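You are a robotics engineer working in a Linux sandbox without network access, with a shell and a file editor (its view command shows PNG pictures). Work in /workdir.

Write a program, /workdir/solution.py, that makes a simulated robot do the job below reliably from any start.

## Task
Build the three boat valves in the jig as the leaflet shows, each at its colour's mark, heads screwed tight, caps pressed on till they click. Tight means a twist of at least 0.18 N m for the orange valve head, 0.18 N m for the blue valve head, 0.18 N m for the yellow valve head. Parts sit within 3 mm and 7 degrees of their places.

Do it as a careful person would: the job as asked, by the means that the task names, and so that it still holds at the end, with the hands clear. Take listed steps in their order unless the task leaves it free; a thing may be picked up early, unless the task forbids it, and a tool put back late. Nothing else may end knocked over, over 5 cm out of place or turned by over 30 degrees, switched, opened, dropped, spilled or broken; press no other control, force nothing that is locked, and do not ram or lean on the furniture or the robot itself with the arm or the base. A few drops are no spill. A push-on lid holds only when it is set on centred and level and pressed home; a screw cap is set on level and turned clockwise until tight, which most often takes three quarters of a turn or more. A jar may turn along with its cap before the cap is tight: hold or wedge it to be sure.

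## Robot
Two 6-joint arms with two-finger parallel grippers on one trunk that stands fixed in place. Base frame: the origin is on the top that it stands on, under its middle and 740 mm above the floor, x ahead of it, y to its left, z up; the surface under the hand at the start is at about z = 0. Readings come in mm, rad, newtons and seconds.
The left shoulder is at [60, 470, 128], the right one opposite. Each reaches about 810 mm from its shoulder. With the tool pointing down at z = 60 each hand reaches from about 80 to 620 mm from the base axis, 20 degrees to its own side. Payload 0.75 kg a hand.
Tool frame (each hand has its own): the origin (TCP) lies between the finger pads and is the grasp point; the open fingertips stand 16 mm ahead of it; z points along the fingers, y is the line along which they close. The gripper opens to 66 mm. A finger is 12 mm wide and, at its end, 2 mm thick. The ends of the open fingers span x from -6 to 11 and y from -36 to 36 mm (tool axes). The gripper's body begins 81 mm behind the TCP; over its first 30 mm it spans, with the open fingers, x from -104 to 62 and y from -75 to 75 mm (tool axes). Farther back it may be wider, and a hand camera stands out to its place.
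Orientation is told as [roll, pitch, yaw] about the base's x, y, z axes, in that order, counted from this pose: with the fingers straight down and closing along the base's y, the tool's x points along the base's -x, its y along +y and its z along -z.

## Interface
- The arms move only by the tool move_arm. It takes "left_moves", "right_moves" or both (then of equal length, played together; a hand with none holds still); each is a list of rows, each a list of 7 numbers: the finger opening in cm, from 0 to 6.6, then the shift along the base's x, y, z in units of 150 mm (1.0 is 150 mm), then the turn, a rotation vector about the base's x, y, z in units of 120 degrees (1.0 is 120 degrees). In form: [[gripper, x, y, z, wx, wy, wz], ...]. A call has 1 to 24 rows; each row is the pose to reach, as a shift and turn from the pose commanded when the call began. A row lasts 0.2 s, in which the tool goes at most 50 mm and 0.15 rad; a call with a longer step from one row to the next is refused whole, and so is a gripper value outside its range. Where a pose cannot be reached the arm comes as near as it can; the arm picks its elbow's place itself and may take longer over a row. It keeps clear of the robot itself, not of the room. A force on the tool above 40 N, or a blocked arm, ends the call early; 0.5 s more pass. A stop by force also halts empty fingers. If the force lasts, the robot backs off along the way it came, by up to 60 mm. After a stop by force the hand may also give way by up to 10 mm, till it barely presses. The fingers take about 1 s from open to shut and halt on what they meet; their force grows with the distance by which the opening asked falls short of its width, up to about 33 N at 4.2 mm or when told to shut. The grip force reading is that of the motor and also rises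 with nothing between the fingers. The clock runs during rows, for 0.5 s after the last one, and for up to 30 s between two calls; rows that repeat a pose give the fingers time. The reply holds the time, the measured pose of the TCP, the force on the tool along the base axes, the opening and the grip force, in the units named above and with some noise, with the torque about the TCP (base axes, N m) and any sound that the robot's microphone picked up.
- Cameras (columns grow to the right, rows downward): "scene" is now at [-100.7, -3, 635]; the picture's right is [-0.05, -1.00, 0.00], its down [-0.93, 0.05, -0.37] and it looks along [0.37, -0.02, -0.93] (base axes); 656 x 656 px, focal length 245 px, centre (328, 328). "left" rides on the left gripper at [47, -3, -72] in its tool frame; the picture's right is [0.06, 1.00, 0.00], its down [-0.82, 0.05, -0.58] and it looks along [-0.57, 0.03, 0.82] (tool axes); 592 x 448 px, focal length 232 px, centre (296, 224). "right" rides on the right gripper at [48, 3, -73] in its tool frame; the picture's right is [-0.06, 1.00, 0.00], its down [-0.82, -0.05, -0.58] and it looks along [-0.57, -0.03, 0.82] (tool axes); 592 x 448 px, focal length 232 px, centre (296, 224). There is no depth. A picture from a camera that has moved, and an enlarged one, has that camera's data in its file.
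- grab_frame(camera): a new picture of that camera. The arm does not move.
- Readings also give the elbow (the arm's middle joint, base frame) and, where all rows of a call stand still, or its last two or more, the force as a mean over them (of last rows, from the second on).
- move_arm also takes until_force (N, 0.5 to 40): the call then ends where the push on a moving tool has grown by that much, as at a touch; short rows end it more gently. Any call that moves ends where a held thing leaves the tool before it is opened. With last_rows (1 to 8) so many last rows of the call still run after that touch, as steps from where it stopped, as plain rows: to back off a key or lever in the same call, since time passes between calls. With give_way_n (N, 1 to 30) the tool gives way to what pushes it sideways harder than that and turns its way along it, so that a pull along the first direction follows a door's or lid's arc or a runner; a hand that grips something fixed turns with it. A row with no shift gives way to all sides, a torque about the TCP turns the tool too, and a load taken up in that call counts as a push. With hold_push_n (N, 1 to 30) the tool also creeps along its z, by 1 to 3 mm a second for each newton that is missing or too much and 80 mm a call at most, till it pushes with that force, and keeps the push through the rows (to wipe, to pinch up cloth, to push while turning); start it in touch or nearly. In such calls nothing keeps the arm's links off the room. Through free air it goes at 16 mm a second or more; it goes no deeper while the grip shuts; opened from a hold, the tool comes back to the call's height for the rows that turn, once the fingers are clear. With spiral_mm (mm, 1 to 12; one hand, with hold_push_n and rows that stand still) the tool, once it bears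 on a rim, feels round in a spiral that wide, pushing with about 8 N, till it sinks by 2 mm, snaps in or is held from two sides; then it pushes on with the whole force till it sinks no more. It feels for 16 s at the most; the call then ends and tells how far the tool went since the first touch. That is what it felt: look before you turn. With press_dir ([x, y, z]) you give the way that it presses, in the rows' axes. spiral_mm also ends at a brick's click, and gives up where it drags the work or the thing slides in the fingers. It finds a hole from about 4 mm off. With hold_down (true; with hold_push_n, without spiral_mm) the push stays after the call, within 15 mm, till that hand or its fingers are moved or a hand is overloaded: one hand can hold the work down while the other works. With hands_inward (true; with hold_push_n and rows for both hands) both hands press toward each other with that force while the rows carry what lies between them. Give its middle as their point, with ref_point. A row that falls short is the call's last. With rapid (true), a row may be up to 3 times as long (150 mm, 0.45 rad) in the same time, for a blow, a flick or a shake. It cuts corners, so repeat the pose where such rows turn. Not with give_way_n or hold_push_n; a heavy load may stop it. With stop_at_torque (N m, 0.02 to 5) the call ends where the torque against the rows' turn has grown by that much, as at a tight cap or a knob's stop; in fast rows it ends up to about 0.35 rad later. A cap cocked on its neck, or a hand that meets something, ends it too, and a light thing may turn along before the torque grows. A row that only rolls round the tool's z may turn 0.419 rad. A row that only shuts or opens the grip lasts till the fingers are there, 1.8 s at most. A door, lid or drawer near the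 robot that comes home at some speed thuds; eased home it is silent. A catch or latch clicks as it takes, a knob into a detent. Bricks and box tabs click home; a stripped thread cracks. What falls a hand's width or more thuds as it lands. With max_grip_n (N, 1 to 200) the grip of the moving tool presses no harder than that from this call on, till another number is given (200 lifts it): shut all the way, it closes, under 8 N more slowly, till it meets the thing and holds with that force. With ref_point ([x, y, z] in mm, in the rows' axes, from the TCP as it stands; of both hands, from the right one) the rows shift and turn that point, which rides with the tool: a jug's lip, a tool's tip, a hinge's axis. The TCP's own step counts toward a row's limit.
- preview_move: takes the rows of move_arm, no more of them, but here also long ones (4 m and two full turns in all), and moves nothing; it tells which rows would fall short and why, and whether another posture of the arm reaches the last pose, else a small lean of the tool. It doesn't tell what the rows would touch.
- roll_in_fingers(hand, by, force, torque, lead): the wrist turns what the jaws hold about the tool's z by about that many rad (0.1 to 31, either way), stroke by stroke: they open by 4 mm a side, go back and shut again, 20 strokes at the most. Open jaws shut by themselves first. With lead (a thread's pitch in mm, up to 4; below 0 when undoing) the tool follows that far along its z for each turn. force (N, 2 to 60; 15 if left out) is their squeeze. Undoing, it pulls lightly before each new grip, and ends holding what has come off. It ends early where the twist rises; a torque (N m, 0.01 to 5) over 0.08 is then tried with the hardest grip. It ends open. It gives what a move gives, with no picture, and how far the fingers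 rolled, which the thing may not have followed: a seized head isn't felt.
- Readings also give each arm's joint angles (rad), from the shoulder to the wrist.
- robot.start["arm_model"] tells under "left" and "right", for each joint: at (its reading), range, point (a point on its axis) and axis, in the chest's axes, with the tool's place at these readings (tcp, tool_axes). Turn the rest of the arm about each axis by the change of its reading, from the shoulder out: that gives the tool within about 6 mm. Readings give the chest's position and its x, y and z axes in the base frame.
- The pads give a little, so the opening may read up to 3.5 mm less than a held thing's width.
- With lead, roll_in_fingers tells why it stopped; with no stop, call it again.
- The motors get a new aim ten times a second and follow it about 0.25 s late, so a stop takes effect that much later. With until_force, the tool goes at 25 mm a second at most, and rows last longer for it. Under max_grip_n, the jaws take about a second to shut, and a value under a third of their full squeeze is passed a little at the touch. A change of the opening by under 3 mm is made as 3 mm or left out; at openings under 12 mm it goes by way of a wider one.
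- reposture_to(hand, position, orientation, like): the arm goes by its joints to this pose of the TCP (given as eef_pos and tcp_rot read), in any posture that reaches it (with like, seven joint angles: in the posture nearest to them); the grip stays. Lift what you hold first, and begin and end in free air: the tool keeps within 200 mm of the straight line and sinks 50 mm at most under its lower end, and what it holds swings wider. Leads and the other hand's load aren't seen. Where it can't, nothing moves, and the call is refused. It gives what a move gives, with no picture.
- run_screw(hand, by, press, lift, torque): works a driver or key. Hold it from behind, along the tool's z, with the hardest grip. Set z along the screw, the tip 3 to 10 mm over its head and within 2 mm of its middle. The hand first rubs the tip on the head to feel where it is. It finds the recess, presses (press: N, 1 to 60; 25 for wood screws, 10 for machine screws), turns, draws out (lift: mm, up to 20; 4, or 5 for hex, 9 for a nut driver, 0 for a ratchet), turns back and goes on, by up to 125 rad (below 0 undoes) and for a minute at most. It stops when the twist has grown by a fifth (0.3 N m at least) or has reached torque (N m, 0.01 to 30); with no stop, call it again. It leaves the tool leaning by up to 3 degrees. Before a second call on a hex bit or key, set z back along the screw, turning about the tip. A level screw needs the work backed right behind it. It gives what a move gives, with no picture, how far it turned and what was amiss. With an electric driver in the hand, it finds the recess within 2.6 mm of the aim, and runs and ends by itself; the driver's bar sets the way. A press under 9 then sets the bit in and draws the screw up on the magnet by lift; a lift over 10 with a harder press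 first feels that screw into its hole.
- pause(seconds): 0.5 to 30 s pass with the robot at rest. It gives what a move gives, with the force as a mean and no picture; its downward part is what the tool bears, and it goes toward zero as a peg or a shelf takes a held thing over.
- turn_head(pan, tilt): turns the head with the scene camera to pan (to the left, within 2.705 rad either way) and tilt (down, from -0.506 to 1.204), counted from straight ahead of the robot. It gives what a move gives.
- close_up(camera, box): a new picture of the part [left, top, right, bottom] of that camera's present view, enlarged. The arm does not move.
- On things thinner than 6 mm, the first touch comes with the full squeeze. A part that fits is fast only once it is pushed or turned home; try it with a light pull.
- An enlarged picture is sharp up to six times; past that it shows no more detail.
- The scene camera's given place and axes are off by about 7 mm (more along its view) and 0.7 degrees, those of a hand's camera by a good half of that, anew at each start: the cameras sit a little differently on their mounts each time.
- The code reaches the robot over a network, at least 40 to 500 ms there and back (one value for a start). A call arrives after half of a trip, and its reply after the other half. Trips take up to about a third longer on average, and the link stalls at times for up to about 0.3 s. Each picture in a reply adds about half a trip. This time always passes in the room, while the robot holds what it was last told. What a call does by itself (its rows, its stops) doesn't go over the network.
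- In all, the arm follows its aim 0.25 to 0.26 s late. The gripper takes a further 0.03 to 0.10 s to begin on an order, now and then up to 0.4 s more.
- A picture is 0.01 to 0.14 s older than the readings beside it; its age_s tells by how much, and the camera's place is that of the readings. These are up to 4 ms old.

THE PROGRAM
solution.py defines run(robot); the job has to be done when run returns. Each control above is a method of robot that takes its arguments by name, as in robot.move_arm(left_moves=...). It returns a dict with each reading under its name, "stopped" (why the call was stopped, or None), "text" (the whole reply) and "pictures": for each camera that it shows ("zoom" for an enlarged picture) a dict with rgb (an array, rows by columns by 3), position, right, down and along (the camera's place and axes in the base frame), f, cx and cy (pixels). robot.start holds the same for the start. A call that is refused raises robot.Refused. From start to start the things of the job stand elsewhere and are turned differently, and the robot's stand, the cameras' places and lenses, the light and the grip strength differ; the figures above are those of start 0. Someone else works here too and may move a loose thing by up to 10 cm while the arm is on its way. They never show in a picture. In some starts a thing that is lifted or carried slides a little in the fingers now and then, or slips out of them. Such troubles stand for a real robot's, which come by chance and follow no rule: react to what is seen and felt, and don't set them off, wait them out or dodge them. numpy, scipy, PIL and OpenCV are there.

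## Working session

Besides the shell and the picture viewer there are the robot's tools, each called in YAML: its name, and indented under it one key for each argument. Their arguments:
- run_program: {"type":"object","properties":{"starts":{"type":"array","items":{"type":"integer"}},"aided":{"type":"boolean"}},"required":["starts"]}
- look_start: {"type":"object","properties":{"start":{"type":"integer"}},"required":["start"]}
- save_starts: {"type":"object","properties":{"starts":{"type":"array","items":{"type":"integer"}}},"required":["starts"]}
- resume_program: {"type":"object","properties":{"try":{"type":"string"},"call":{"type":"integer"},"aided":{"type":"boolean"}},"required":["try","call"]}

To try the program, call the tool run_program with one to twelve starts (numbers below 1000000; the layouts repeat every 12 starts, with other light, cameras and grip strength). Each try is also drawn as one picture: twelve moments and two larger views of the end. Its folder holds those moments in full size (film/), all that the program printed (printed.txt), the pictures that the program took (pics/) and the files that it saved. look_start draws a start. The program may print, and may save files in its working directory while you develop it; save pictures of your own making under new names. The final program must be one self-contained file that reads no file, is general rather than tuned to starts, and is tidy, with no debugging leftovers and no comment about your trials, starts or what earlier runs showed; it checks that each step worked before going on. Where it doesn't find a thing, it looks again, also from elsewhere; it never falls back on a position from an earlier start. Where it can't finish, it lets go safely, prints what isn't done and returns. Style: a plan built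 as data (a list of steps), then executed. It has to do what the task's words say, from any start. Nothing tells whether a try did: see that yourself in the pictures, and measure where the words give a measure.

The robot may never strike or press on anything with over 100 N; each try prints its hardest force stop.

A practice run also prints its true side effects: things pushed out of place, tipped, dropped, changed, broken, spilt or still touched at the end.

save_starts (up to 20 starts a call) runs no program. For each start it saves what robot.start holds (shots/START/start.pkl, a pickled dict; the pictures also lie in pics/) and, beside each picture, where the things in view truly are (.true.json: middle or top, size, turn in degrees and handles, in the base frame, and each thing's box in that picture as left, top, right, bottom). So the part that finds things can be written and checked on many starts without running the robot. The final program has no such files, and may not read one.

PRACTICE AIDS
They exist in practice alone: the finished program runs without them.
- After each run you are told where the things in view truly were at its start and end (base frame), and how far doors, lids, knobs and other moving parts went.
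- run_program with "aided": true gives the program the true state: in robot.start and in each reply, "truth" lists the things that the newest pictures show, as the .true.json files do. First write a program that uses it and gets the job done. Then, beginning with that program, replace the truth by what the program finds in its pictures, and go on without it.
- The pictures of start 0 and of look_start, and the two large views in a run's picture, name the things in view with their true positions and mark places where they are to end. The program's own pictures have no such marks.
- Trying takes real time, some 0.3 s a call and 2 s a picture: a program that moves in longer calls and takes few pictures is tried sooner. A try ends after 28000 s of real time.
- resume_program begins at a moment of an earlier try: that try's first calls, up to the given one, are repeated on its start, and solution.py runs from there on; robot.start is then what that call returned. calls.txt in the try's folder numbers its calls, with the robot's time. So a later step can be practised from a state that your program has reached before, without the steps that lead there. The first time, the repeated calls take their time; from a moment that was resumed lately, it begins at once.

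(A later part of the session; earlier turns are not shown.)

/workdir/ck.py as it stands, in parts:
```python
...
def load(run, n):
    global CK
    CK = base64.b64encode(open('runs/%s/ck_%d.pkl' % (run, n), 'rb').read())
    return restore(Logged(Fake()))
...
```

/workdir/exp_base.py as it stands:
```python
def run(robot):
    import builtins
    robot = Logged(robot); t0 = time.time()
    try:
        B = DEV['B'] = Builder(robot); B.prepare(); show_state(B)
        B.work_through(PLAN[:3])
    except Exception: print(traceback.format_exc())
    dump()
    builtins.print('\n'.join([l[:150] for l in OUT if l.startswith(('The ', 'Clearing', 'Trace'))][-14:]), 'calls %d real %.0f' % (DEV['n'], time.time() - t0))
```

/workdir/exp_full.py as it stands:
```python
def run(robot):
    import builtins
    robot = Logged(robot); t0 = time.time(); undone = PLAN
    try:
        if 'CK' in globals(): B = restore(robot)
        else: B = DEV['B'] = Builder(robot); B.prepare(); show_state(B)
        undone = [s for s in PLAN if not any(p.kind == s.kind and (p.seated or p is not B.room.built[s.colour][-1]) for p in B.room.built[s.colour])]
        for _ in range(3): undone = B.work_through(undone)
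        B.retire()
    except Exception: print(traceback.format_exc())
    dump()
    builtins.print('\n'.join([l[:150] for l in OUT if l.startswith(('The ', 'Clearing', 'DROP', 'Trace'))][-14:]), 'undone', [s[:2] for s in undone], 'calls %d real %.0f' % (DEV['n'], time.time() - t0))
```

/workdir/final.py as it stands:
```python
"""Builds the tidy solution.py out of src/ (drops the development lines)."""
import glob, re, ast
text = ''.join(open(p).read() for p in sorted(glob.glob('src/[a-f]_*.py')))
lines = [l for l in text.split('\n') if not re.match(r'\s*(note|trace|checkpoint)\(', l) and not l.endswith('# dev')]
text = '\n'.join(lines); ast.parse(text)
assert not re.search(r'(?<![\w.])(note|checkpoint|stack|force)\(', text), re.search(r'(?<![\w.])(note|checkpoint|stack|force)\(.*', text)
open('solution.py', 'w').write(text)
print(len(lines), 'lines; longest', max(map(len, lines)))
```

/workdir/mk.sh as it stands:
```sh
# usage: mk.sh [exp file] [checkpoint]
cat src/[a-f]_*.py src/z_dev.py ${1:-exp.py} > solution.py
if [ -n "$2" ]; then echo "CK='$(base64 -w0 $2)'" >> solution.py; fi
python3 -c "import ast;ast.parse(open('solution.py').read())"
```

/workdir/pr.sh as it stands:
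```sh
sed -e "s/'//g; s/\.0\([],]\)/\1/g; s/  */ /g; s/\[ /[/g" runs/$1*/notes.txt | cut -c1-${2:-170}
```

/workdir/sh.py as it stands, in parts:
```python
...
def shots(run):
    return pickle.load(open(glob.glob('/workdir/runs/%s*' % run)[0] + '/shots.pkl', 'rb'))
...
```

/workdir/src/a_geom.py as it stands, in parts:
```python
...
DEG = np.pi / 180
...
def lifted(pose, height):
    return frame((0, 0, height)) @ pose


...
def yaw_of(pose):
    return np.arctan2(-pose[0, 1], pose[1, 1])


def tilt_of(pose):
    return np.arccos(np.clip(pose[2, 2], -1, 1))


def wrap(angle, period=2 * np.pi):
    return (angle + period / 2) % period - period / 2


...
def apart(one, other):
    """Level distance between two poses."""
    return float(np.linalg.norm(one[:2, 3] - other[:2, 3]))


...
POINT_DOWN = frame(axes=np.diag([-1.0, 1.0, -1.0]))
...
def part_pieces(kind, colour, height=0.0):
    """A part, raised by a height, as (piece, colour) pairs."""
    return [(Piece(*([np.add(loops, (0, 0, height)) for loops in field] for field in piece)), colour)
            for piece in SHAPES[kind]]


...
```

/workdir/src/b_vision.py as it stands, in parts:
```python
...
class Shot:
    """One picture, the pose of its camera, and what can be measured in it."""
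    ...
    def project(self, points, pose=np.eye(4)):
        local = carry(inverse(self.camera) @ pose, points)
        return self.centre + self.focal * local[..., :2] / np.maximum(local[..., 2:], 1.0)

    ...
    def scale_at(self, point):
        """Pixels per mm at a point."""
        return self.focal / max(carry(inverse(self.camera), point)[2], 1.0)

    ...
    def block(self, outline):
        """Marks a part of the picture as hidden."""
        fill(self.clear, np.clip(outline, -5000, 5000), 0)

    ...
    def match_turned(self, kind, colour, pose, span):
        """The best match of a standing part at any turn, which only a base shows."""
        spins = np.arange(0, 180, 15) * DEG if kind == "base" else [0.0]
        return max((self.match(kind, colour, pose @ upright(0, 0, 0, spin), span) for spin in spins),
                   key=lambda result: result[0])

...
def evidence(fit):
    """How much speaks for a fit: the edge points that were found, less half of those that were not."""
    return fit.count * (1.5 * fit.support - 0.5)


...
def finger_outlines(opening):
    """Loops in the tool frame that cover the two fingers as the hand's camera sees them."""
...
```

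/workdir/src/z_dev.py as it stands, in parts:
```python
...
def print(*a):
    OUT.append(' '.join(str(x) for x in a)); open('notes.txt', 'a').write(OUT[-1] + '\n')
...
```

```bash
cd /workdir && cat > t_spin.py <<'E'
import pickle, sys, glob, time, numpy as np
src = ''.join(open(f).read() for f in sorted(glob.glob('src/[a-f]_*.py')))
def note(*a): pass
exec(src)
np.set_printoptions(precision=2, suppress=True, linewidth=200)
rows = []
for run in sorted(glob.glob('runs/038*') + glob.glob('runs/042*') + glob.glob('runs/043*')):
    try: S = pickle.load(open(run + '/shots.pkl', 'rb'))
    except Exception: continue
    for s in S:
        if s['part'] or not s['truth']: continue
        for p in s['loose']:
            if p['kind'] == 'base' and apart(p['pose'], s['tool']) < 25 and tilt_of(p['pose']) < 0.05 and s['tool'][2, 3] < 110:
                T = [t for t in s['truth'] if t['name'] == p['colour'] + ' valve base']
                if not T or np.hypot(*(np.array(T[0]['centre'][:2]) - p['pose'][:2, 3])) > 25: continue
                pic = dict(s['pic'], rgb=cv2.imdecode(s['png'], 1))
                shot = Shot(pic, lambda: s['camera'], s['balance'])
                for loop in finger_outlines(s['width']): shot.block(shot.project(loop, s['tool']))
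                t0 = time.time()
                score, pose = shot.match_turned('base', p['colour'], p['pose'], int(18 * shot.scale_at(p['pose'][:3, 3])))
                dt = time.time() - t0
                doubt = [4, 4, 3, 0.03, 0.03, 0.3]; pieces = part_pieces('base', p['colour'])
                fit = shot.fit(pieces, pose, doubt, (8, 5, 3, 2))
                flipped = shot.fit(pieces, lifted(pose, 34) @ POINT_DOWN, doubt, (8, 5, 3, 2))
                e = lambda P: wrap(yaw_of(P) - T[0]['yaw'] * DEG, np.pi) / DEG
                rows.append((abs(e(fit.pose)), run[5:], s['n'], round(e(p['pose'])), round(e(pose)), round(score, 2), round(fit.support, 2), round(evidence(flipped) / max(evidence(fit), 1), 2), round(dt, 2)))
print(len(rows))
for r in sorted(rows, reverse=True)[:10]: print(r)
print('lowest support', sorted(rows, key=lambda r: r[6])[:4]); print('worst prior', sorted(rows, key=lambda r: -abs(r[3]))[:5]); print('worst match', sorted(rows, key=lambda r: -abs(r[4]))[:5])
E
python3 t_spin.py
```

```text
155
(np.float64(2.2516682572320086), '038_start120', 86, -5, -5, 0.94, 0.8, -0.22, 0.05)
(np.float64(1.6048334790304555), '038_start123', 148, 5, 5, 0.96, 0.82, -0.21, 0.06)
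(np.float64(1.3761427650918965), '038_start121', 80, 1, 1, 0.96, 0.82, -0.14, 0.05)
(np.float64(1.3735576513032348), '038_start121', 78, 6, 6, 0.94, 0.83, -0.09, 0.04)
(np.float64(1.36620309445422), '038_start118', 119, -5, -5, 0.94, 0.84, -0.14, 0.05)
(np.float64(1.2873973433214216), '043_start202', 46, -1, -1, 0.97, 0.88, -0.09, 0.05)
(np.float64(1.2747911672097085), '038_start119', 224, -1, -1, 0.98, 0.84, -0.16, 0.06)
(np.float64(1.23904218473172), '038_start119', 222, 0, 0, 0.97, 0.87, -0.05, 0.04)
(np.float64(1.2365636643378468), '038_start119', 273, -1, -1, 0.98, 0.85, -0.16, 0.06)
(np.float64(1.2200121983854795), '038_start123', 196, -1, -1, 0.96, 0.81, -0.18, 0.06)
lowest support [(np.float64(0.07197116754958806), '038_start116', 85, 0, 0, 0.98, 0.67, -0.21, 0.06), (np.float64(0.7546532984485248), '043_start200', 185, 0, 0, 0.98, 0.67, -0.14, 0.06), (np.float64(0.492067001256014), '038_start117', 155, 0, 0, 0.94, 0.69, -0.16, 0.06), (np.float64(0.09760157042291391), '043_start200', 136, -6, -6, 0.93, 0.7, -0.21, 0.05)]
worst prior [(np.float64(0.8577053102801635), '043_start202', 81, 63, 3, 0.94, 0.79, -0.13, 0.05), (np.float64(0.09313051517246085), '038_start112', 82, -14, 1, 0.97, 0.84, -0.2, 0.05), (np.float64(0.27483124030161993), '038_start114', 92, -10, 5, 0.94, 0.78, -0.12, 0.04), (np.float64(0.20682376728965185), '038_start117', 46, -9, 6, 0.94, 0.74, -0.06, 0.04), (np.float64(0.2970346528927605), '038_start122', 78, 8, -7, 0.92, 0.8, -0.08, 0.05)]
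worst match [(np.float64(0.007506843527080047), '038_start113', 46, -7, -7, 0.93, 0.77, -0.25, 0.05), (np.float64(0.2767047872671951), '038_start113', 145, 7, 7, 0.91, 0.83, -0.03, 0.04), (np.float64(0.06428817257858138), '038_start116', 45, 7, 7, 0.93, 0.89, -0.06, 0.05), (np.float64(0.2970346528927605), '038_start122', 78, 8, -7, 0.92, 0.8, -0.08, 0.05), (np.float64(1.1328140861094094), '042_start200', 45, 7, 7, 0.91, 0.92, -0.19, 0.04)]
```

```bash
cd /workdir && sed 's/B = DEV\[.B.\] = Builder(robot); B.prepare(); show_state(B)/B = restore(robot)/' exp_base.py > exp_base2.py && cat exp_base2.py && sed -i 's/B.work_through(PLAN\[:3\])/B.work_through(PLAN[1:3])/' exp_base2.py && sh mk.sh exp_base2.py runs/043_start202/ck_81.pkl
```

```text
def run(robot):
    import builtins
    robot = Logged(robot); t0 = time.time()
    try:
        B = restore(robot)
        B.work_through(PLAN[:3])
    except Exception: print(traceback.format_exc())
    dump()
    builtins.print('\n'.join([l[:150] for l in OUT if l.startswith(('The ', 'Clearing', 'Trace'))][-14:]), 'calls %d real %.0f' % (DEV['n'], time.time() - t0))
```

resume_program:
  try: "043_start202"
  call: 81
  aided: true

```text
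start 202: the program ran to its end; ended at 305 s after 136 calls; force stops 0; side effects: none; picture: runs/044_start202/film.png
truly, at the start (base frame, mm): orange valve base middle [566.0, 274.0, 17.0], turned -59.0 degrees; white poppet middle [260.0, 398.0, 13.0], turned 147.0 degrees; black seal middle [157.0, 343.0, 4.0], turned 152.0 degrees; blue valve base middle [360.0, 9.0, 17.0], turned 117.0 degrees; white poppet middle [146.0, 6.0, 13.0], turned 65.0 degrees; black seal middle [72.0, 234.0, 4.0], turned 23.0 degrees; yellow valve base middle [282.0, 150.0, 17.0], turned 65.0 degrees; white poppet middle [199.0, 128.0, 13.0], turned 31.0 degrees; black seal middle [405.0, 480.0, 4.0], turned -105.0 degrees; orange valve head middle [390.0, -140.0, 14.0], turned -179.0 degrees; orange dust cap middle [313.0, -414.0, 8.0], turned -6.0 degrees; blue valve head middle [46.0, -229.0, 14.0], turned 133.0 degrees; blue dust cap middle [377.0, -320.0, 8.0], turned 37.0 degrees; yellow valve head middle [281.0, -245.0, 14.0], turned 105.0 degrees; yellow dust cap middle [214.0, -415.0, 8.0], turned -96.0 degrees; leaflet middle [602.0, -31.0, 133.0], turned -81.0 degrees
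truly, at the end (base frame, mm): orange valve base middle [270.0, 45.0, 30.0], turned -90.0 degrees; white poppet middle [260.0, 398.0, 13.0], turned 147.0 degrees; black seal middle [157.0, 343.0, 4.0], turned 152.0 degrees; blue valve base middle [270.0, -50.0, 30.0], turned 90.0 degrees; white poppet middle [146.0, 6.0, 13.0], turned 65.0 degrees; black seal middle [72.0, 234.0, 4.0], turned 23.0 degrees; yellow valve base middle [270.0, -146.0, 30.0], turned 90.0 degrees; white poppet middle [199.0, 128.0, 13.0], turned 31.0 degrees; black seal middle [405.0, 480.0, 4.0], turned -105.0 degrees; orange valve head middle [390.0, -140.0, 14.0], turned -179.0 degrees; orange dust cap middle [313.0, -414.0, 8.0], turned -6.0 degrees; blue valve head middle [46.0, -229.0, 14.0], turned 133.0 degrees; blue dust cap middle [377.0, -320.0, 8.0], turned 37.0 degrees; yellow valve head middle [281.0, -245.0, 14.0], turned 105.0 degrees; yellow dust cap middle [214.0, -415.0, 8.0], turned -96.0 degrees; leaflet middle [602.0, -31.0, 133.0], turned -81.0 degrees
 calls 217 real 174
```

```bash
cd /workdir && python3 final.py && python3 t_names.py && awk 'length > 120' solution.py | head; sh mk.sh exp_full.py
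```

```text
1960 lines; longest 120
undefined top kind
undefined top shape
undefined top colour
undefined top jobs
undefined top finish
```

run_program:
  starts: [212,213,214,215,216,217,218,219,220,221,222,223]
  aided: true

```text
start 212: the program ran to its end; ended at 1674 s after 1279 calls; force stops 0; side effects: none; picture: runs/045_start212/film.png
truly, at the start (base frame, mm): orange valve base middle [381.0, 403.0, 17.0], turned 173.0 degrees; white poppet middle [296.0, 124.0, 13.0], turned -118.0 degrees; black seal middle [-43.0, 215.0, 4.0], turned -61.0 degrees; blue valve base middle [146.0, 114.0, 17.0], turned 141.0 degrees; white poppet middle [140.0, 243.0, 13.0], turned 97.0 degrees; black seal middle [225.0, 415.0, 4.0], turned 92.0 degrees; yellow valve base middle [307.0, -88.0, 17.0], turned 176.0 degrees; white poppet middle [201.0, 343.0, 13.0], turned -19.0 degrees; black seal middle [413.0, 213.0, 4.0], turned 21.0 degrees; orange valve head middle [323.0, -263.0, 14.0], turned -159.0 degrees; orange dust cap middle [193.0, -502.0, 8.0], turned -56.0 degrees; blue valve head middle [58.0, -265.0, 14.0], turned -152.0 degrees; blue dust cap middle [228.0, -321.0, 8.0], turned -101.0 degrees; yellow valve head middle [142.0, -308.0, 14.0], turned -103.0 degrees; yellow dust cap middle [190.0, -384.0, 8.0], turned -4.0 degrees; leaflet middle [508.0, -144.0, 133.0], turned -82.0 degrees
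truly, at the end (base frame, mm): orange valve base middle [170.0, -5.0, 30.0], turned 90.0 degrees; blue valve base middle [170.0, -100.0, 30.0], turned 90.0 degrees; black seal middle [170.0, -195.0, 35.0], turned 16.0 degrees; yellow valve base middle [170.0, -194.0, 30.0], turned -90.0 degrees; white poppet middle [171.0, -195.0, 46.0], turned -21.0 degrees; orange valve head middle [170.0, -5.0, 53.0], turned -138.0 degrees; orange dust cap middle [170.0, -5.0, 63.0], turned 34.0 degrees; blue valve head middle [170.0, -100.0, 53.0], turned -173.0 degrees; blue dust cap middle [170.0, -100.0, 63.0], turned -25.0 degrees; yellow valve head middle [170.0, -194.0, 53.0], turned -93.0 degrees; yellow dust cap middle [170.0, -195.0, 64.0], turned 41.0 degrees; leaflet middle [508.0, -144.0, 133.0], turned -82.0 degrees
The blue valve's cap, attempt 1: the blue cap has slid in the fingers undone [] calls 1279 real 2074

start 213: the program ran to its end; ended at 1895 s after 1252 calls; force stops 0; side effects: none; picture: runs/045_start213/film.png
truly, at the start (base frame, mm): orange valve base middle [273.0, 141.0, 17.0], turned -171.0 degrees; white poppet middle [364.0, 204.0, 13.0], turned -171.0 degrees; black seal middle [457.0, 443.0, 4.0], turned 38.0 degrees; blue valve base middle [365.0, -66.0, 17.0], turned 117.0 degrees; white poppet middle [375.0, 258.0, 13.0], turned -154.0 degrees; black seal middle [149.0, 8.0, 4.0], turned 58.0 degrees; yellow valve base middle [175.0, 172.0, 17.0], turned 174.0 degrees; white poppet middle [299.0, 252.0, 13.0], turned 130.0 degrees; black seal middle [411.0, 355.0, 4.0], turned -121.0 degrees; orange valve head middle [392.0, -300.0, 14.0], turned -8.0 degrees; orange dust cap middle [247.0, -364.0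, 8.0], turned 71.0 degrees; blue valve head middle [183.0, -174.0, 14.0], turned 69.0 degrees; blue dust cap middle [320.0, -390.0, 8.0], turned 111.0 degrees; yellow valve head middle [388.0, -155.0, 14.0], turned 118.0 degrees; yellow dust cap middle [63.0, -209.0, 8.0], turned 72.0 degrees; leaflet middle [586.0, -137.0, 133.0], turned -98.0 degrees
truly, at the end (base frame, mm): orange valve base middle [270.0, 45.0, 30.0], turned 89.0 degrees; black seal middle [270.0, -146.0, 35.0], turned -52.0 degrees; blue valve base middle [270.0, -51.0, 30.0], turned 90.0 degrees; black seal middle [270.0, -51.0, 35.0], turned 42.0 degrees; yellow valve base middle [270.0, -145.0, 30.0], turned 89.0 degrees; black seal middle [269.0, 45.0, 35.0], turned -166.0 degrees; orange valve head middle [270.0, 45.0, 53.0], turned 6.0 degrees; orange dust cap middle [270.0, 45.0, 63.0], turned 131.0 degrees; blue valve head middle [270.0, -51.0, 53.0], turned 124.0 degrees; blue dust cap middle [270.0, -51.0, 63.0], turned 158.0 degrees; yellow valve head middle [270.0, -145.0, 53.0], turned 109.0 degrees; yellow dust cap middle [270.0, -145.0, 63.0], turned 41.0 degrees; leaflet middle [586.0, -137.0, 133.0], turned -98.0 degrees
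The orange valve's base, attempt 1: the left hand was stopped: stopped in row 4 (left hand): the held thing left the tool; the commanded pose is now t undone [] calls 1252 real 2254

start 214: the program ran to its end; ended at 45 s after 26 calls; force stops 0; side effects: none; picture: runs/045_start214/film.png
truly, at the start (base frame, mm): orange valve base middle [566.0, 274.0, 17.0], turned -59.0 degrees; white poppet middle [260.0, 398.0, 13.0], turned 147.0 degrees; black seal middle [157.0, 343.0, 4.0], turned 152.0 degrees; blue valve base middle [360.0, 9.0, 17.0], turned 117.0 degrees; white poppet middle [146.0, 6.0, 13.0], turned 65.0 degrees; black seal middle [72.0, 234.0, 4.0], turned 23.0 degrees; yellow valve base middle [282.0, 150.0, 17.0], turned 65.0 degrees; white poppet middle [199.0, 128.0, 13.0], turned 31.0 degrees; black seal middle [405.0, 480.0, 4.0], turned -105.0 degrees; orange valve head middle [390.0, -140.0, 14.0], turned -179.0 degrees; orange dust cap middle [313.0, -414.0, 8.0], turned -6.0 degrees; blue valve head middle [46.0, -229.0, 14.0], turned 133.0 degrees; blue dust cap middle [377.0, -320.0, 8.0], turned 37.0 degrees; yellow valve head middle [281.0, -245.0, 14.0], turned 105.0 degrees; yellow dust cap middle [214.0, -415.0, 8.0], turned -96.0 degrees; leaflet middle [602.0, -31.0, 133.0], turned -81.0 degrees
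truly, at the end (base frame, mm): orange valve base middle [566.0, 274.0, 17.0], turned -59.0 degrees; white poppet middle [260.0, 398.0, 13.0], turned 147.0 degrees; black seal middle [157.0, 343.0, 4.0], turned 152.0 degrees; blue valve base middle [360.0, 9.0, 17.0], turned 117.0 degrees; white poppet middle [146.0, 6.0, 13.0], turned 65.0 degrees; black seal middle [72.0, 234.0, 4.0], turned 23.0 degrees; yellow valve base middle [282.0, 150.0, 17.0], turned 65.0 degrees; white poppet middle [199.0, 128.0, 13.0], turned 31.0 degrees; black seal middle [405.0, 480.0, 4.0], turned -105.0 degrees; orange valve head middle [390.0, -140.0, 14.0], turned -179.0 degrees; orange dust cap middle [313.0, -414.0, 8.0], turned -6.0 degrees; blue valve head middle [46.0, -229.0, 14.0], turned 133.0 degrees; blue dust cap middle [377.0, -320.0, 8.0], turned 37.0 degrees; yellow valve head middle [281.0, -245.0, 14.0], turned 105.0 degrees; yellow dust cap middle [214.0, -415.0, 8.0], turned -96.0 degrees
Traceback (most recent call last):
  File "solution.py", line 2106, in run
    else: B = DEV['B'] = Builder(robot); B.prepare(); show_state(B)

start 215: the program ran to its end; ended at 1737 s after 1274 calls; force stops 0; side effects: none; picture: runs/045_start215/film.png
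truly, at the start (base frame, mm): orange valve base middle [127.0, 47.0, 17.0], turned -125.0 degrees; white poppet middle [421.0, 204.0, 13.0], turned -28.0 degrees; black seal middle [442.0, 363.0, 4.0], turned 101.0 degrees; blue valve base middle [358.0, 120.0, 17.0], turned 101.0 degrees; white poppet middle [302.0, 227.0, 13.0], turned -67.0 degrees; black seal middle [587.0, 336.0, 4.0], turned 11.0 degrees; yellow valve base middle [155.0, 155.0, 17.0], turned 85.0 degrees; white poppet middle [443.0, 436.0, 13.0], turned 69.0 degrees; black seal middle [182.0, 378.0, 4.0], turned -120.0 degrees; orange valve head middle [367.0, -102.0, 14.0], turned -158.0 degrees; orange dust cap middle [289.0, -194.0, 8.0], turned 70.0 degrees; blue valve head middle [106.0, -271.0, 14.0], turned -114.0 degrees; blue dust cap middle [427.0, -237.0, 8.0], turned -61.0 degrees; yellow valve head middle [208.0, -177.0, 14.0], turned -114.0 degrees; yellow dust cap middle [226.0, -338.0, 8.0], turned 134.0 degrees; leaflet middle [629.0, 53.0, 133.0], turned -91.0 degrees
truly, at the end (base frame, mm): orange valve base middle [271.0, 95.0, 30.0], turned -91.0 degrees; black seal middle [270.0, -1.0, 35.0], turned 41.0 degrees; blue valve base middle [270.0, 0.0, 30.0], turned 89.0 degrees; black seal middle [270.0, -96.0, 35.0], turned 160.0 degrees; yellow valve base middle [270.0, -96.0, 30.0], turned 90.0 degrees; black seal middle [270.0, 96.0, 35.0], turned -136.0 degrees; orange valve head middle [271.0, 95.0, 53.0], turned -149.0 degrees; orange dust cap middle [271.0, 95.0, 63.0], turned 100.0 degrees; blue valve head middle [270.0, 0.0, 53.0], turned -137.0 degrees; blue dust cap middle [270.0, 0.0, 63.0], turned -31.0 degrees; yellow valve head middle [270.0, -96.0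, 53.0], turned -117.0 degrees; yellow dust cap middle [270.0, -96.0, 63.0], turned 165.0 degrees
The orange valve's base, attempt 1: the orange base has slid in the fingers
The orange valve's head, attempt 1: the left hand was stopped: stopped in row 5 (left hand): the held thing left the tool; the commanded pose is now t undone [] calls 1274 real 2182

start 216: the program ran to its end; ended at 1829 s after 1251 calls; force stops 0; side effects: none; picture: runs/045_start216/film.png
truly, at the start (base frame, mm): orange valve base middle [385.0, 188.0, 17.0], turned -25.0 degrees; white poppet middle [172.0, 328.0, 13.0], turned 159.0 degrees; black seal middle [459.0, 333.0, 4.0], turned -30.0 degrees; blue valve base middle [271.0, 82.0, 17.0], turned -100.0 degrees; white poppet middle [537.0, 220.0, 13.0], turned -67.0 degrees; black seal middle [183.0, -89.0, 4.0], turned 14.0 degrees; yellow valve base middle [321.0, 298.0, 17.0], turned -136.0 degrees; white poppet middle [357.0, -106.0, 13.0], turned 150.0 degrees; black seal middle [446.0, 32.0, 4.0], turned 75.0 degrees; orange valve head middle [374.0, -223.0, 14.0], turned 15.0 degrees; orange dust cap middle [185.0, -406.0, 8.0], turned -57.0 degrees; blue valve head middle [95.0, -220.0, 14.0], turned -54.0 degrees; blue dust cap middle [365.0, -407.0, 8.0], turned 79.0 degrees; yellow valve head middle [416.0, -337.0, 14.0], turned 126.0 degrees; yellow dust cap middle [286.0, -435.0, 8.0], turned -5.0 degrees; leaflet middle [626.0, -37.0, 133.0], turned -87.0 degrees
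truly, at the end (base frame, mm): orange valve base middle [270.0, -5.0, 30.0], turned -90.0 degrees; black seal middle [270.0, -196.0, 35.0], turned -114.0 degrees; blue valve base middle [270.0, -100.0, 30.0], turned 90.0 degrees; white poppet middle [271.0, -194.0, 46.0], turned -180.0 degrees; yellow valve base middle [270.0, -195.0, 30.0], turned 89.0 degrees; orange valve head middle [270.0, -5.0, 53.0], turned 41.0 degrees; orange dust cap middle [270.0, -5.0, 63.0], turned -27.0 degrees; blue valve head middle [270.0, -100.0, 53.0], turned -75.0 degrees; blue dust cap middle [270.0, -100.0, 63.0], turned 84.0 degrees; yellow valve head middle [270.0, -195.0, 53.0], turned 152.0 degrees; yellow dust cap middle [270.0, -195.0, 63.0], turned 37.0 degrees
The blue valve's base, attempt 1: the right hand was stopped: stopped in row 5 (right hand): the held thing left the tool; the commanded pose is now t
The blue valve's seal, attempt 1: the right hand was stopped: stopped in row 4 (right hand): the held thing left the tool; the commanded pose is now t
The blue valve's cap, attempt 1: the blue cap has slid in the fingers undone [] calls 1251 real 2200

start 217: the program ran to its end; ended at 1943 s after 1176 calls; force stops 0; side effects: none; picture: runs/045_start217/film.png
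truly, at the start (base frame, mm): orange valve base middle [181.0, 94.0, 17.0], turned 12.0 degrees; white poppet middle [413.0, 131.0, 13.0], turned -43.0 degrees; black seal middle [360.0, 285.0, 4.0], turned 55.0 degrees; blue valve base middle [532.0, 446.0, 17.0], turned 129.0 degrees; white poppet middle [431.0, 204.0, 13.0], turned -2.0 degrees; black seal middle [375.0, 47.0, 4.0], turned -4.0 degrees; yellow valve base middle [227.0, 264.0, 17.0], turned 141.0 degrees; white poppet middle [343.0, 401.0, 13.0], turned -50.0 degrees; black seal middle [265.0, 361.0, 4.0], turned -143.0 degrees; orange valve head middle [381.0, -145.0, 14.0], turned -168.0 degrees; orange dust cap middle [251.0, -276.0, 8.0], turned 128.0 degrees; blue valve head middle [112.0, -260.0, 14.0], turned 113.0 degrees; blue dust cap middle [320.0, -331.0, 8.0], turned 118.0 degrees; yellow valve head middle [168.0, -182.0, 14.0], turned -100.0 degrees; yellow dust cap middle [159.0, -347.0, 8.0], turned -61.0 degrees; leaflet middle [630.0, -6.0, 133.0], turned -91.0 degrees
truly, at the end (base frame, mm): orange valve base middle [270.0, 96.0, 30.0], turned -90.0 degrees; black seal middle [270.0, 1.0, 35.0], turned 27.0 degrees; blue valve base middle [271.0, 1.0, 30.0], turned 90.0 degrees; white poppet middle [272.0, 1.0, 46.0], turned -20.0 degrees; black seal middle [269.0, -96.0, 35.0], turned 25.0 degrees; yellow valve base middle [269.0, -96.0, 30.0], turned 90.0 degrees; black seal middle [270.0, 96.0, 35.0], turned -171.0 degrees; orange valve head middle [270.0, 96.0, 53.0], turned 173.0 degrees; orange dust cap middle [270.0, 96.0, 63.0], turned 173.0 degrees; blue valve head middle [271.0, 1.0, 53.0], turned 106.0 degrees; blue dust cap middle [271.0, 1.0, 63.0], turned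 163.0 degrees; yellow valve head middle [269.0, -96.0, 53.0], turned -116.0 degrees; yellow dust cap middle [269.0, -96.0, 63.0], turned -60.0 degrees
 undone [] calls 1176 real 2326

start 218: the program ran to its end; ended at 1748 s after 1236 calls; force stops 0; side effects: none; picture: runs/045_start218/film.png
truly, at the start (base frame, mm): orange valve base middle [382.0, 276.0, 17.0], turned -100.0 degrees; white poppet middle [399.0, 415.0, 13.0], turned 161.0 degrees; black seal middle [91.0, -32.0, 4.0], turned 149.0 degrees; blue valve base middle [383.0, -41.0, 17.0], turned -83.0 degrees; white poppet middle [234.0, 326.0, 13.0], turned -1.0 degrees; black seal middle [204.0, 264.0, 4.0], turned -75.0 degrees; yellow valve base middle [358.0, 77.0, 17.0], turned 100.0 degrees; white poppet middle [141.0, 133.0, 13.0], turned -99.0 degrees; black seal middle [203.0, 485.0, 4.0], turned 132.0 degrees; orange valve head middle [412.0, -151.0, 14.0], turned -31.0 degrees; orange dust cap middle [360.0, -398.0, 8.0], turned 108.0 degrees; blue valve head middle [191.0, -181.0, 14.0], turned 107.0 degrees; blue dust cap middle [587.0, -304.0, 8.0], turned 35.0 degrees; yellow valve head middle [420.0, -252.0, 14.0], turned -90.0 degrees; yellow dust cap middle [164.0, -334.0, 8.0], turned -152.0 degrees; leaflet middle [602.0, -10.0, 133.0], turned -84.0 degrees
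truly, at the end (base frame, mm): orange valve base middle [271.0, 95.0, 30.0], turned -91.0 degrees; black seal middle [270.0, -1.0, 35.0], turned 118.0 degrees; blue valve base middle [270.0, -1.0, 30.0], turned -90.0 degrees; black seal middle [271.0, 95.0, 35.0], turned -127.0 degrees; yellow valve base middle [271.0, -95.0, 30.0], turned 89.0 degrees; black seal middle [271.0, -96.0, 35.0], turned 41.0 degrees; orange valve head middle [271.0, 95.0, 53.0], turned -38.0 degrees; orange dust cap middle [271.0, 95.0, 63.0], turned -166.0 degrees; blue valve head middle [270.0, -1.0, 53.0], turned 104.0 degrees; blue dust cap middle [270.0, -1.0, 63.0], turned -177.0 degrees; yellow valve head middle [271.0, -95.0, 53.0], turned -67.0 degrees; yellow dust cap middle [271.0, -95.0, 63.0], turned -151.0 degrees
The orange valve's seal, attempt 1: the black seal has slid in the fingers undone [] calls 1236 real 2171

start 219: the program ran to its end; ended at 1695 s after 1300 calls; force stops 0; side effects: none; picture: runs/045_start219/film.png
truly, at the start (base frame, mm): orange valve base middle [135.0, -49.0, 17.0], turned -92.0 degrees; white poppet middle [420.0, 127.0, 13.0], turned 115.0 degrees; black seal middle [405.0, 200.0, 4.0], turned 0.0 degrees; blue valve base middle [229.0, 358.0, 17.0], turned 135.0 degrees; white poppet middle [333.0, 109.0, 13.0], turned 58.0 degrees; black seal middle [236.0, 209.0, 4.0], turned -28.0 degrees; yellow valve base middle [437.0, -1.0, 17.0], turned 25.0 degrees; white poppet middle [452.0, 341.0, 13.0], turned 42.0 degrees; black seal middle [386.0, 313.0, 4.0], turned -152.0 degrees; orange valve head middle [426.0, -218.0, 14.0], turned 78.0 degrees; orange dust cap middle [441.0, -449.0, 8.0],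 turned 41.0 degrees; blue valve head middle [194.0, -294.0, 14.0], turned -176.0 degrees; blue dust cap middle [287.0, -297.0, 8.0], turned -94.0 degrees; yellow valve head middle [165.0, -199.0, 14.0], turned 71.0 degrees; yellow dust cap middle [227.0, -412.0, 8.0], turned 29.0 degrees; leaflet middle [619.0, -101.0, 133.0], turned -89.0 degrees
truly, at the end (base frame, mm): orange valve base middle [270.0, 45.0, 30.0], turned -91.0 degrees; black seal middle [270.0, -50.0, 35.0], turned -60.0 degrees; blue valve base middle [270.0, -50.0, 30.0], turned 89.0 degrees; black seal middle [270.0, 46.0, 35.0], turned -45.0 degrees; yellow valve base middle [271.0, -145.0, 30.0], turned 88.0 degrees; black seal middle [270.0, -146.0, 35.0], turned 136.0 degrees; orange valve head middle [270.0, 45.0, 53.0], turned 162.0 degrees; orange dust cap middle [270.0, 45.0, 63.0], turned 132.0 degrees; blue valve head middle [270.0, -50.0, 53.0], turned -180.0 degrees; blue dust cap middle [270.0, -50.0, 63.0], turned -79.0 degrees; yellow valve head middle [271.0, -145.0, 53.0], turned 64.0 degrees; yellow dust cap middle [271.0, -145.0, 64.0], turned 74.0 degrees
 undone [] calls 1300 real 2070

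start 220: the program ran to its end; ended at 1756 s after 1222 calls; force stops 0; side effects: none; picture: runs/045_start220/film.png
truly, at the start (base frame, mm): orange valve base middle [442.0, 187.0, 17.0], turned -1.0 degrees; white poppet middle [110.0, 292.0, 13.0], turned 70.0 degrees; black seal middle [174.0, 85.0, 4.0], turned 11.0 degrees; blue valve base middle [358.0, -36.0, 17.0], turned 179.0 degrees; white poppet middle [278.0, 323.0, 13.0], turned 178.0 degrees; black seal middle [447.0, 286.0, 4.0], turned -169.0 degrees; yellow valve base middle [200.0, 486.0, 17.0], turned -115.0 degrees; white poppet middle [440.0, 83.0, 13.0], turned 108.0 degrees; black seal middle [559.0, 421.0, 4.0], turned -139.0 degrees; orange valve head middle [380.0, -122.0, 14.0], turned -73.0 degrees; orange dust cap middle [322.0, -267.0, 8.0], turned 89.0 degrees; blue valve head middle [90.0, -72.0, 14.0], turned 66.0 degrees; blue dust cap middle [482.0, -224.0, 8.0], turned 145.0 degrees; yellow valve head middle [187.0, -21.0, 14.0], turned -11.0 degrees; yellow dust cap middle [200.0, -188.0, 8.0], turned -134.0 degrees; leaflet middle [605.0, 51.0, 133.0], turned -88.0 degrees
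truly, at the end (base frame, mm): orange valve base middle [271.0, 145.0, 30.0], turned 88.0 degrees; black seal middle [270.0, 146.0, 35.0], turned 23.0 degrees; blue valve base middle [270.0, 50.0, 30.0], turned 89.0 degrees; black seal middle [270.0, 51.0, 35.0], turned -144.0 degrees; yellow valve base middle [270.0, -45.0, 30.0], turned 89.0 degrees; black seal middle [270.0, -46.0, 35.0], turned 149.0 degrees; orange valve head middle [271.0, 145.0, 53.0], turned -80.0 degrees; orange dust cap middle [271.0, 145.0, 63.0], turned 148.0 degrees; blue valve head middle [270.0, 50.0, 53.0], turned 102.0 degrees; blue dust cap middle [270.0, 50.0, 63.0], turned -78.0 degrees; yellow valve head middle [270.0, -45.0, 53.0], turned 42.0 degrees; yellow dust cap middle [270.0, -45.0, 63.0], turned -133.0 degrees
The yellow valve's base, attempt 1: the yellow base is not where it was undone [] calls 1222 real 2181

start 221: the program ran to its end; ended at 1627 s after 1217 calls; force stops 0; side effects: none; picture: runs/045_start221/film.png
truly, at the start (base frame, mm): orange valve base middle [351.0, 259.0, 17.0], turned -23.0 degrees; white poppet middle [454.0, 484.0, 13.0], turned -180.0 degrees; black seal middle [233.0, 236.0, 4.0], turned 144.0 degrees; blue valve base middle [370.0, -78.0, 17.0], turned 69.0 degrees; white poppet middle [187.0, 90.0, 13.0], turned 92.0 degrees; black seal middle [406.0, 120.0, 4.0], turned 22.0 degrees; yellow valve base middle [122.0, 6.0, 17.0], turned 98.0 degrees; white poppet middle [210.0, 168.0, 13.0], turned 119.0 degrees; black seal middle [494.0, 340.0, 4.0], turned 39.0 degrees; orange valve head middle [412.0, -170.0, 14.0], turned 41.0 degrees; orange dust cap middle [369.0, -313.0, 8.0], turned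 -34.0 degrees; blue valve head middle [34.0, -94.0, 14.0], turned -65.0 degrees; blue dust cap middle [487.0, -258.0, 8.0], turned -134.0 degrees; yellow valve head middle [284.0, -197.0, 14.0], turned -83.0 degrees; yellow dust cap middle [220.0, -275.0, 8.0], turned -89.0 degrees; leaflet middle [602.0, 1.0, 133.0], turned -91.0 degrees
truly, at the end (base frame, mm): orange valve base middle [270.0, 95.0, 30.0], turned -91.0 degrees; black seal middle [270.0, 96.0, 35.0], turned 143.0 degrees; blue valve base middle [270.0, -1.0, 30.0], turned 90.0 degrees; black seal middle [270.0, -96.0, 35.0], turned -9.0 degrees; yellow valve base middle [270.0, -96.0, 30.0], turned 90.0 degrees; black seal middle [270.0, 0.0, 35.0], turned -20.0 degrees; orange valve head middle [270.0, 95.0, 53.0], turned 35.0 degrees; orange dust cap middle [270.0, 95.0, 63.0], turned 24.0 degrees; blue valve head middle [270.0, -1.0, 53.0], turned -101.0 degrees; blue dust cap middle [270.0, -1.0, 63.0], turned -29.0 degrees; yellow valve head middle [270.0, -96.0, 53.0], turned -89.0 degrees; yellow dust cap middle [270.0, -96.0, 63.0], turned -75.0 degrees
The blue valve's base, attempt 1: the blue base is not where it was undone [] calls 1217 real 1919

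start 222: the program ran to its end; ended at 1704 s after 1257 calls; force stops 0; side effects: none; picture: runs/045_start222/film.png
truly, at the start (base frame, mm): orange valve base middle [162.0, -8.0, 17.0], turned 168.0 degrees; white poppet middle [93.0, 50.0, 13.0], turned -37.0 degrees; black seal middle [218.0, 313.0, 4.0], turned 16.0 degrees; blue valve base middle [363.0, 84.0, 17.0], turned -155.0 degrees; white poppet middle [444.0, 42.0, 13.0], turned -129.0 degrees; black seal middle [290.0, 469.0, 4.0], turned -115.0 degrees; yellow valve base middle [157.0, 227.0, 17.0], turned 176.0 degrees; white poppet middle [489.0, 325.0, 13.0], turned -138.0 degrees; black seal middle [429.0, 366.0, 4.0], turned -92.0 degrees; orange valve head middle [397.0, -51.0, 14.0], turned 42.0 degrees; orange dust cap middle [279.0, -303.0, 8.0], turned -80.0 degrees; blue valve head middle [77.0, -120.0, 14.0], turned -69.0 degrees; blue dust cap middle [463.0, -301.0, 8.0], turned 121.0 degrees; yellow valve head middle [216.0, -262.0, 14.0], turned -88.0 degrees; yellow dust cap middle [365.0, -341.0, 8.0], turned 101.0 degrees; leaflet middle [621.0, 26.0, 133.0], turned -93.0 degrees
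truly, at the end (base frame, mm): orange valve base middle [271.0, 95.0, 30.0], turned -90.0 degrees; black seal middle [270.0, 95.0, 35.0], turned -2.0 degrees; blue valve base middle [271.0, 0.0, 30.0], turned -91.0 degrees; yellow valve base middle [270.0, -96.0, 30.0], turned -90.0 degrees; black seal middle [269.0, -96.0, 35.0], turned -170.0 degrees; orange valve head middle [271.0, 95.0, 53.0], turned 36.0 degrees; orange dust cap middle [271.0, 95.0, 63.0], turned -34.0 degrees; blue valve head middle [271.0, 0.0, 53.0], turned -60.0 degrees; blue dust cap middle [271.0, 0.0, 63.0], turned 167.0 degrees; yellow valve head middle [270.0, -96.0, 53.0], turned -92.0 degrees; yellow dust cap middle [270.0, -96.0, 63.0], turned -171.0 degrees
The yellow valve's base, attempt 1: the yellow base does not go into place
The yellow valve's cap, attempt 1: the right hand was stopped: stopped in row 4 (right hand): the held thing left the tool; the commanded pose is now  undone [] calls 1257 real 2020

start 223: the program ran to its end; ended at 1696 s after 1188 calls; force stops 0; side effects: none; picture: runs/045_start223/film.png
truly, at the start (base frame, mm): orange valve base middle [465.0, 202.0, 17.0], turned 104.0 degrees; white poppet middle [394.0, 267.0, 13.0], turned 176.0 degrees; black seal middle [590.0, 259.0, 4.0], turned -115.0 degrees; blue valve base middle [151.0, -105.0, 17.0], turned 109.0 degrees; white poppet middle [428.0, -89.0, 13.0], turned -126.0 degrees; black seal middle [169.0, 337.0, 4.0], turned -160.0 degrees; yellow valve base middle [197.0, 187.0, 17.0], turned -59.0 degrees; white poppet middle [295.0, 113.0, 13.0], turned 125.0 degrees; black seal middle [374.0, 89.0, 4.0], turned -24.0 degrees; orange valve head middle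 [404.0, -208.0, 14.0], turned -113.0 degrees; orange dust cap middle [245.0, -441.0, 8.0], turned 107.0 degrees; blue valve head middle [157.0, -220.0, 14.0], turned 117.0 degrees; blue dust cap middle [261.0, -560.0, 8.0], turned 130.0 degrees; yellow valve head middle [350.0, -335.0, 14.0], turned -7.0 degrees; yellow dust cap middle [129.0, -307.0, 8.0], turned 101.0 degrees; leaflet middle [609.0, -76.0, 133.0], turned -90.0 degrees
truly, at the end (base frame, mm): orange valve base middle [269.0, -6.0, 30.0], turned 90.0 degrees; white poppet middle [271.0, -195.0, 46.0], turned 101.0 degrees; black seal middle [270.0, -196.0, 35.0], turned -74.0 degrees; blue valve base middle [270.0, -101.0, 30.0], turned 90.0 degrees; white poppet middle [269.0, -6.0, 46.0], turned -135.0 degrees; black seal middle [271.0, -101.0, 35.0], turned 170.0 degrees; yellow valve base middle [270.0, -195.0, 30.0], turned -91.0 degrees; white poppet middle [270.0, -101.0, 46.0], turned 122.0 degrees; black seal middle [269.0, -6.0, 35.0], turned -39.0 degrees; orange valve head middle [269.0, -6.0, 53.0], turned -90.0 degrees; orange dust cap middle [269.0, -6.0, 63.0], turned 152.0 degrees; blue valve head middle [270.0, -101.0, 53.0], turned 110.0 degrees; blue dust cap middle [270.0, -101.0, 63.0], turned -139.0 degrees; yellow valve head middle [270.0, -195.0, 53.0], turned 2.0 degrees; yellow dust cap middle [270.0, -195.0, 63.0], turned 86.0 degrees
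 undone [] calls 1188 real 1982
```

```bash
cd /workdir && sh pr.sh 045_start214 230
```

```text
[0] travel left 152 1
[1] travel right 152 1
[5] #1 jig sup 0.97 n 322 [286.12 -57.12 -1.25] yaw -0.5 tilt 0.5 
[8] survey [(yellow base, [295, 145], 0.95), (white poppet, [159, 2], 0.94), (orange head, [402, -144], 0.94), (yellow head, [292, -249], 0.93), (orange base, [583, 269], 0.93), (blue head, [57, -231], 0.93), (blue cap, [386, -323
[8] patches [(white, -100, 580), (white, -80, 580), (white, 0, 40), (white, 20, -40), (white, 60, 0), (white, 220, -160), (white, 280, -160), (white, 280, -140), (white, 280, -60), (white, 280, 40)]
[9] #2 fingers sup 0.22 n 64 [327.06 474.51 235.84] yaw 0.1 tilt 179.2 
[9] travel left 104 1
[11] #3 fingers sup 0.25 n 64 [247.38 35.59 191.9 ] yaw -35.5 tilt 179.8 
[12] #4 jig sup 0.79 n 352 [250.83 -56.79 7.76] yaw -4.7 tilt 1.2 
[12] travel left 46 1
[14] #5 fingers sup 0.59 n 64 [253.11 64.26 93.17] yaw 4.7 tilt 178.9 
[15] #6 jig sup 0.95 n 346 [276.14 -52.35 0.97] yaw -0.7 tilt 0.7 
[15] travel left 36 1
[18] #7 jig sup 0.73 n 320 [272.49 -41.29 0.32] yaw 0.1 tilt 0.4 
[18] travel left 52 1
[20] #8 jig sup 0.77 n 201 [275.12 -36.47 -1.93] yaw 0.9 tilt 0.8 
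[20] travel left 63 1
[22] #9 jig sup 0.86 n 182 [277.57 -41.48 0.67] yaw 0.0 tilt 1.2 
[22] travel left 26 1
[25] #10 jig sup 0.95 n 334 [269.48 -45.97 1.45] yaw -0.1 tilt 0.2 
[25] travel left 46 1
Traceback (most recent call last):
 File "solution.py", line 2106, in run
 else: B = DEV[B] = Builder(robot); B.prepare(); show_state(B)
 ~~~~~~~~~^^
 File "solution.py", line 1894, in prepare
 self.calibrate(arm)
 ~~~~~~~~~~~~~~^^^^^
 File "solution.py", line 1451, in calibrate
 raise Trouble(f"the {arm.side} hand could not be calibrated")
<run_path>.Trouble: the left hand could not be calibrated
```

```bash
cd /workdir && grep -n -B8 -A3 "^The " runs/045_start222/notes.txt | cut -c1-230 | head -40; for s in 220 221; do grep -B4 "^The " runs/045_start$s/notes.txt | cut -c1-200; done; sed -n '/^def jig_near/,$p' src/b_vision.py
```

```text
125-[181] travel right 28 1
126-[184] #36 held yellow base sup 0.84 n 224 [272.99 -92.65  33.11] yaw -89.4 tilt 0.4 TRUE [272.0, -96.0, 51.0] yaw 90.0 tilt 0 err [ 0.91  3.28 -0.89]
127-[184] held change [ 0.09  0.02 -0.08 -0.21 -0.04 -0.4 ] 33.8
128-[184] #37 jig sup 0.92 n 197 [270.98   2.76  -0.45] yaw 0.2 tilt 0.1 
129-[184] jig off [ 0.07  0.31 -0.36 -0.13  0.07  0.06]
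130-[192] press 5.2/0/-1/0.6 4.8/0/-0/1.2 4.0/0/-1/1.2 2.6/0/-1/0.9 0.9/0/0/1.2 0.4/0/-2/0.8 -0.1/0/-1/0.9
131-[195] press 8.3/0/-0/0.9 5.8/0/3/1.0 5.7/3/8/0.9
132-[196] set yellow base 5.748392135710745
133:The yellow valve's base, attempt 1: the yellow base does not go into place
134-[199] preview 
135-[199] spot [ 345. -225.] 0.0
136-[199] travel right 18 1
--
729-[1183] flipped cap 80 43 0.59
730-[1186] press 2.7/0/1/0.5 -0.1/0/1/1.0
731-[1188] gripped 34.1 10.4
732-[1189] #203 held yellow cap sup 0.99 n 74 [ 368.16 -339.91   -0.5 ] yaw 0.0 tilt 0.1 TRUE [366.0, -342.0, 8.0] yaw 101.0 tilt 0 err [ 2.16  2.1  -0.5 ]
733-[1189] held change [-0.08 -0.13  0.51  0.02  0.05 -0.  ] 34.1
734-[1189] tips [0.79 0.59 4.41]
735-[1190] STOPPED stopped in row 4 (right hand): the held thing left the tool; the commanded pose is now the measured one
736-[1190] TEXT ['stopped in row 4 (right hand): the held thing left the tool; the commanded pose is now the measured one']
737:The yellow valve's cap, attempt 1: the right hand was stopped: stopped in row 4 (right hand): the held thing left the tool; the commanded pose is now the measured one
738-[1192] travel right 96 1
739-[1196] survey [('yellow cap', [375.0, -341.0], 0.89)]
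740-[1196] patches [('white', -100, 600), ('white', 0, -40), ('white', 0, 40), ('white', 60, 0)]
[189] preview 
[189] fetch yellow base right True slant 0
[189] travel right 29 1
[192] #36 0.00 yellow base sup 0.00 n 149 [139.24  26.34   0.  ] yaw 90.0 tilt 0.0 TRUE [82.0, 82.0, 17.0] yaw 160.0 tilt 0 err [ 57.24 -55.66   0.  ]
The yellow valve's base, attempt 1: the yellow base is not where it was
[80] preview 
[80] fetch blue base right True slant 0
[80] travel right 33 1
[82] #23 0.19 blue base sup 0.08 n 158 [391.45 -79.43  -0.12] yaw -125.9 tilt 0.3 TRUE [423.0, -96.0, 17.0] yaw 68.0 tilt 0 err [-31.57  16.48  -0.12]
The blue valve's base, attempt 1: the blue base is not where it was
def jig_near(shot, guess, pocket_of):
    """The jig's rough pose, where the camera may look up to 9 degrees off."""
    patches = {colour: rectangle(MARK_X, y, 3, 21, JIG_TOP)[::4] for colour, y in pocket_of.items()}
    patches["white"] = np.vstack([rectangle(0, y, 24, 19, JIG_FLOOR)[::4] for y in pocket_of.values()])
    patches["dark"] = rectangle(0, 0, 44, 140, JIG_TOP)
    patches["table"] = rectangle(0, 0, *(JIG_HALF + 12), 0)
    swings = np.arange(-0.16, 0.161, 0.0125)
    relative = inverse(shot.camera) @ guess
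    poses = [shot.camera @ frame(axes=turn((a, b, 0))) @ relative for a in swings for b in swings]
    score = 0
    for colour, points in patches.items():
        pixels = np.array([shot.project(points, pose) for pose in poses])
        score = score + shot.sample((shot.masks[colour] - 0.4) * shot.clear, pixels).sum(1)
    return poses[np.argmax(score)]
```

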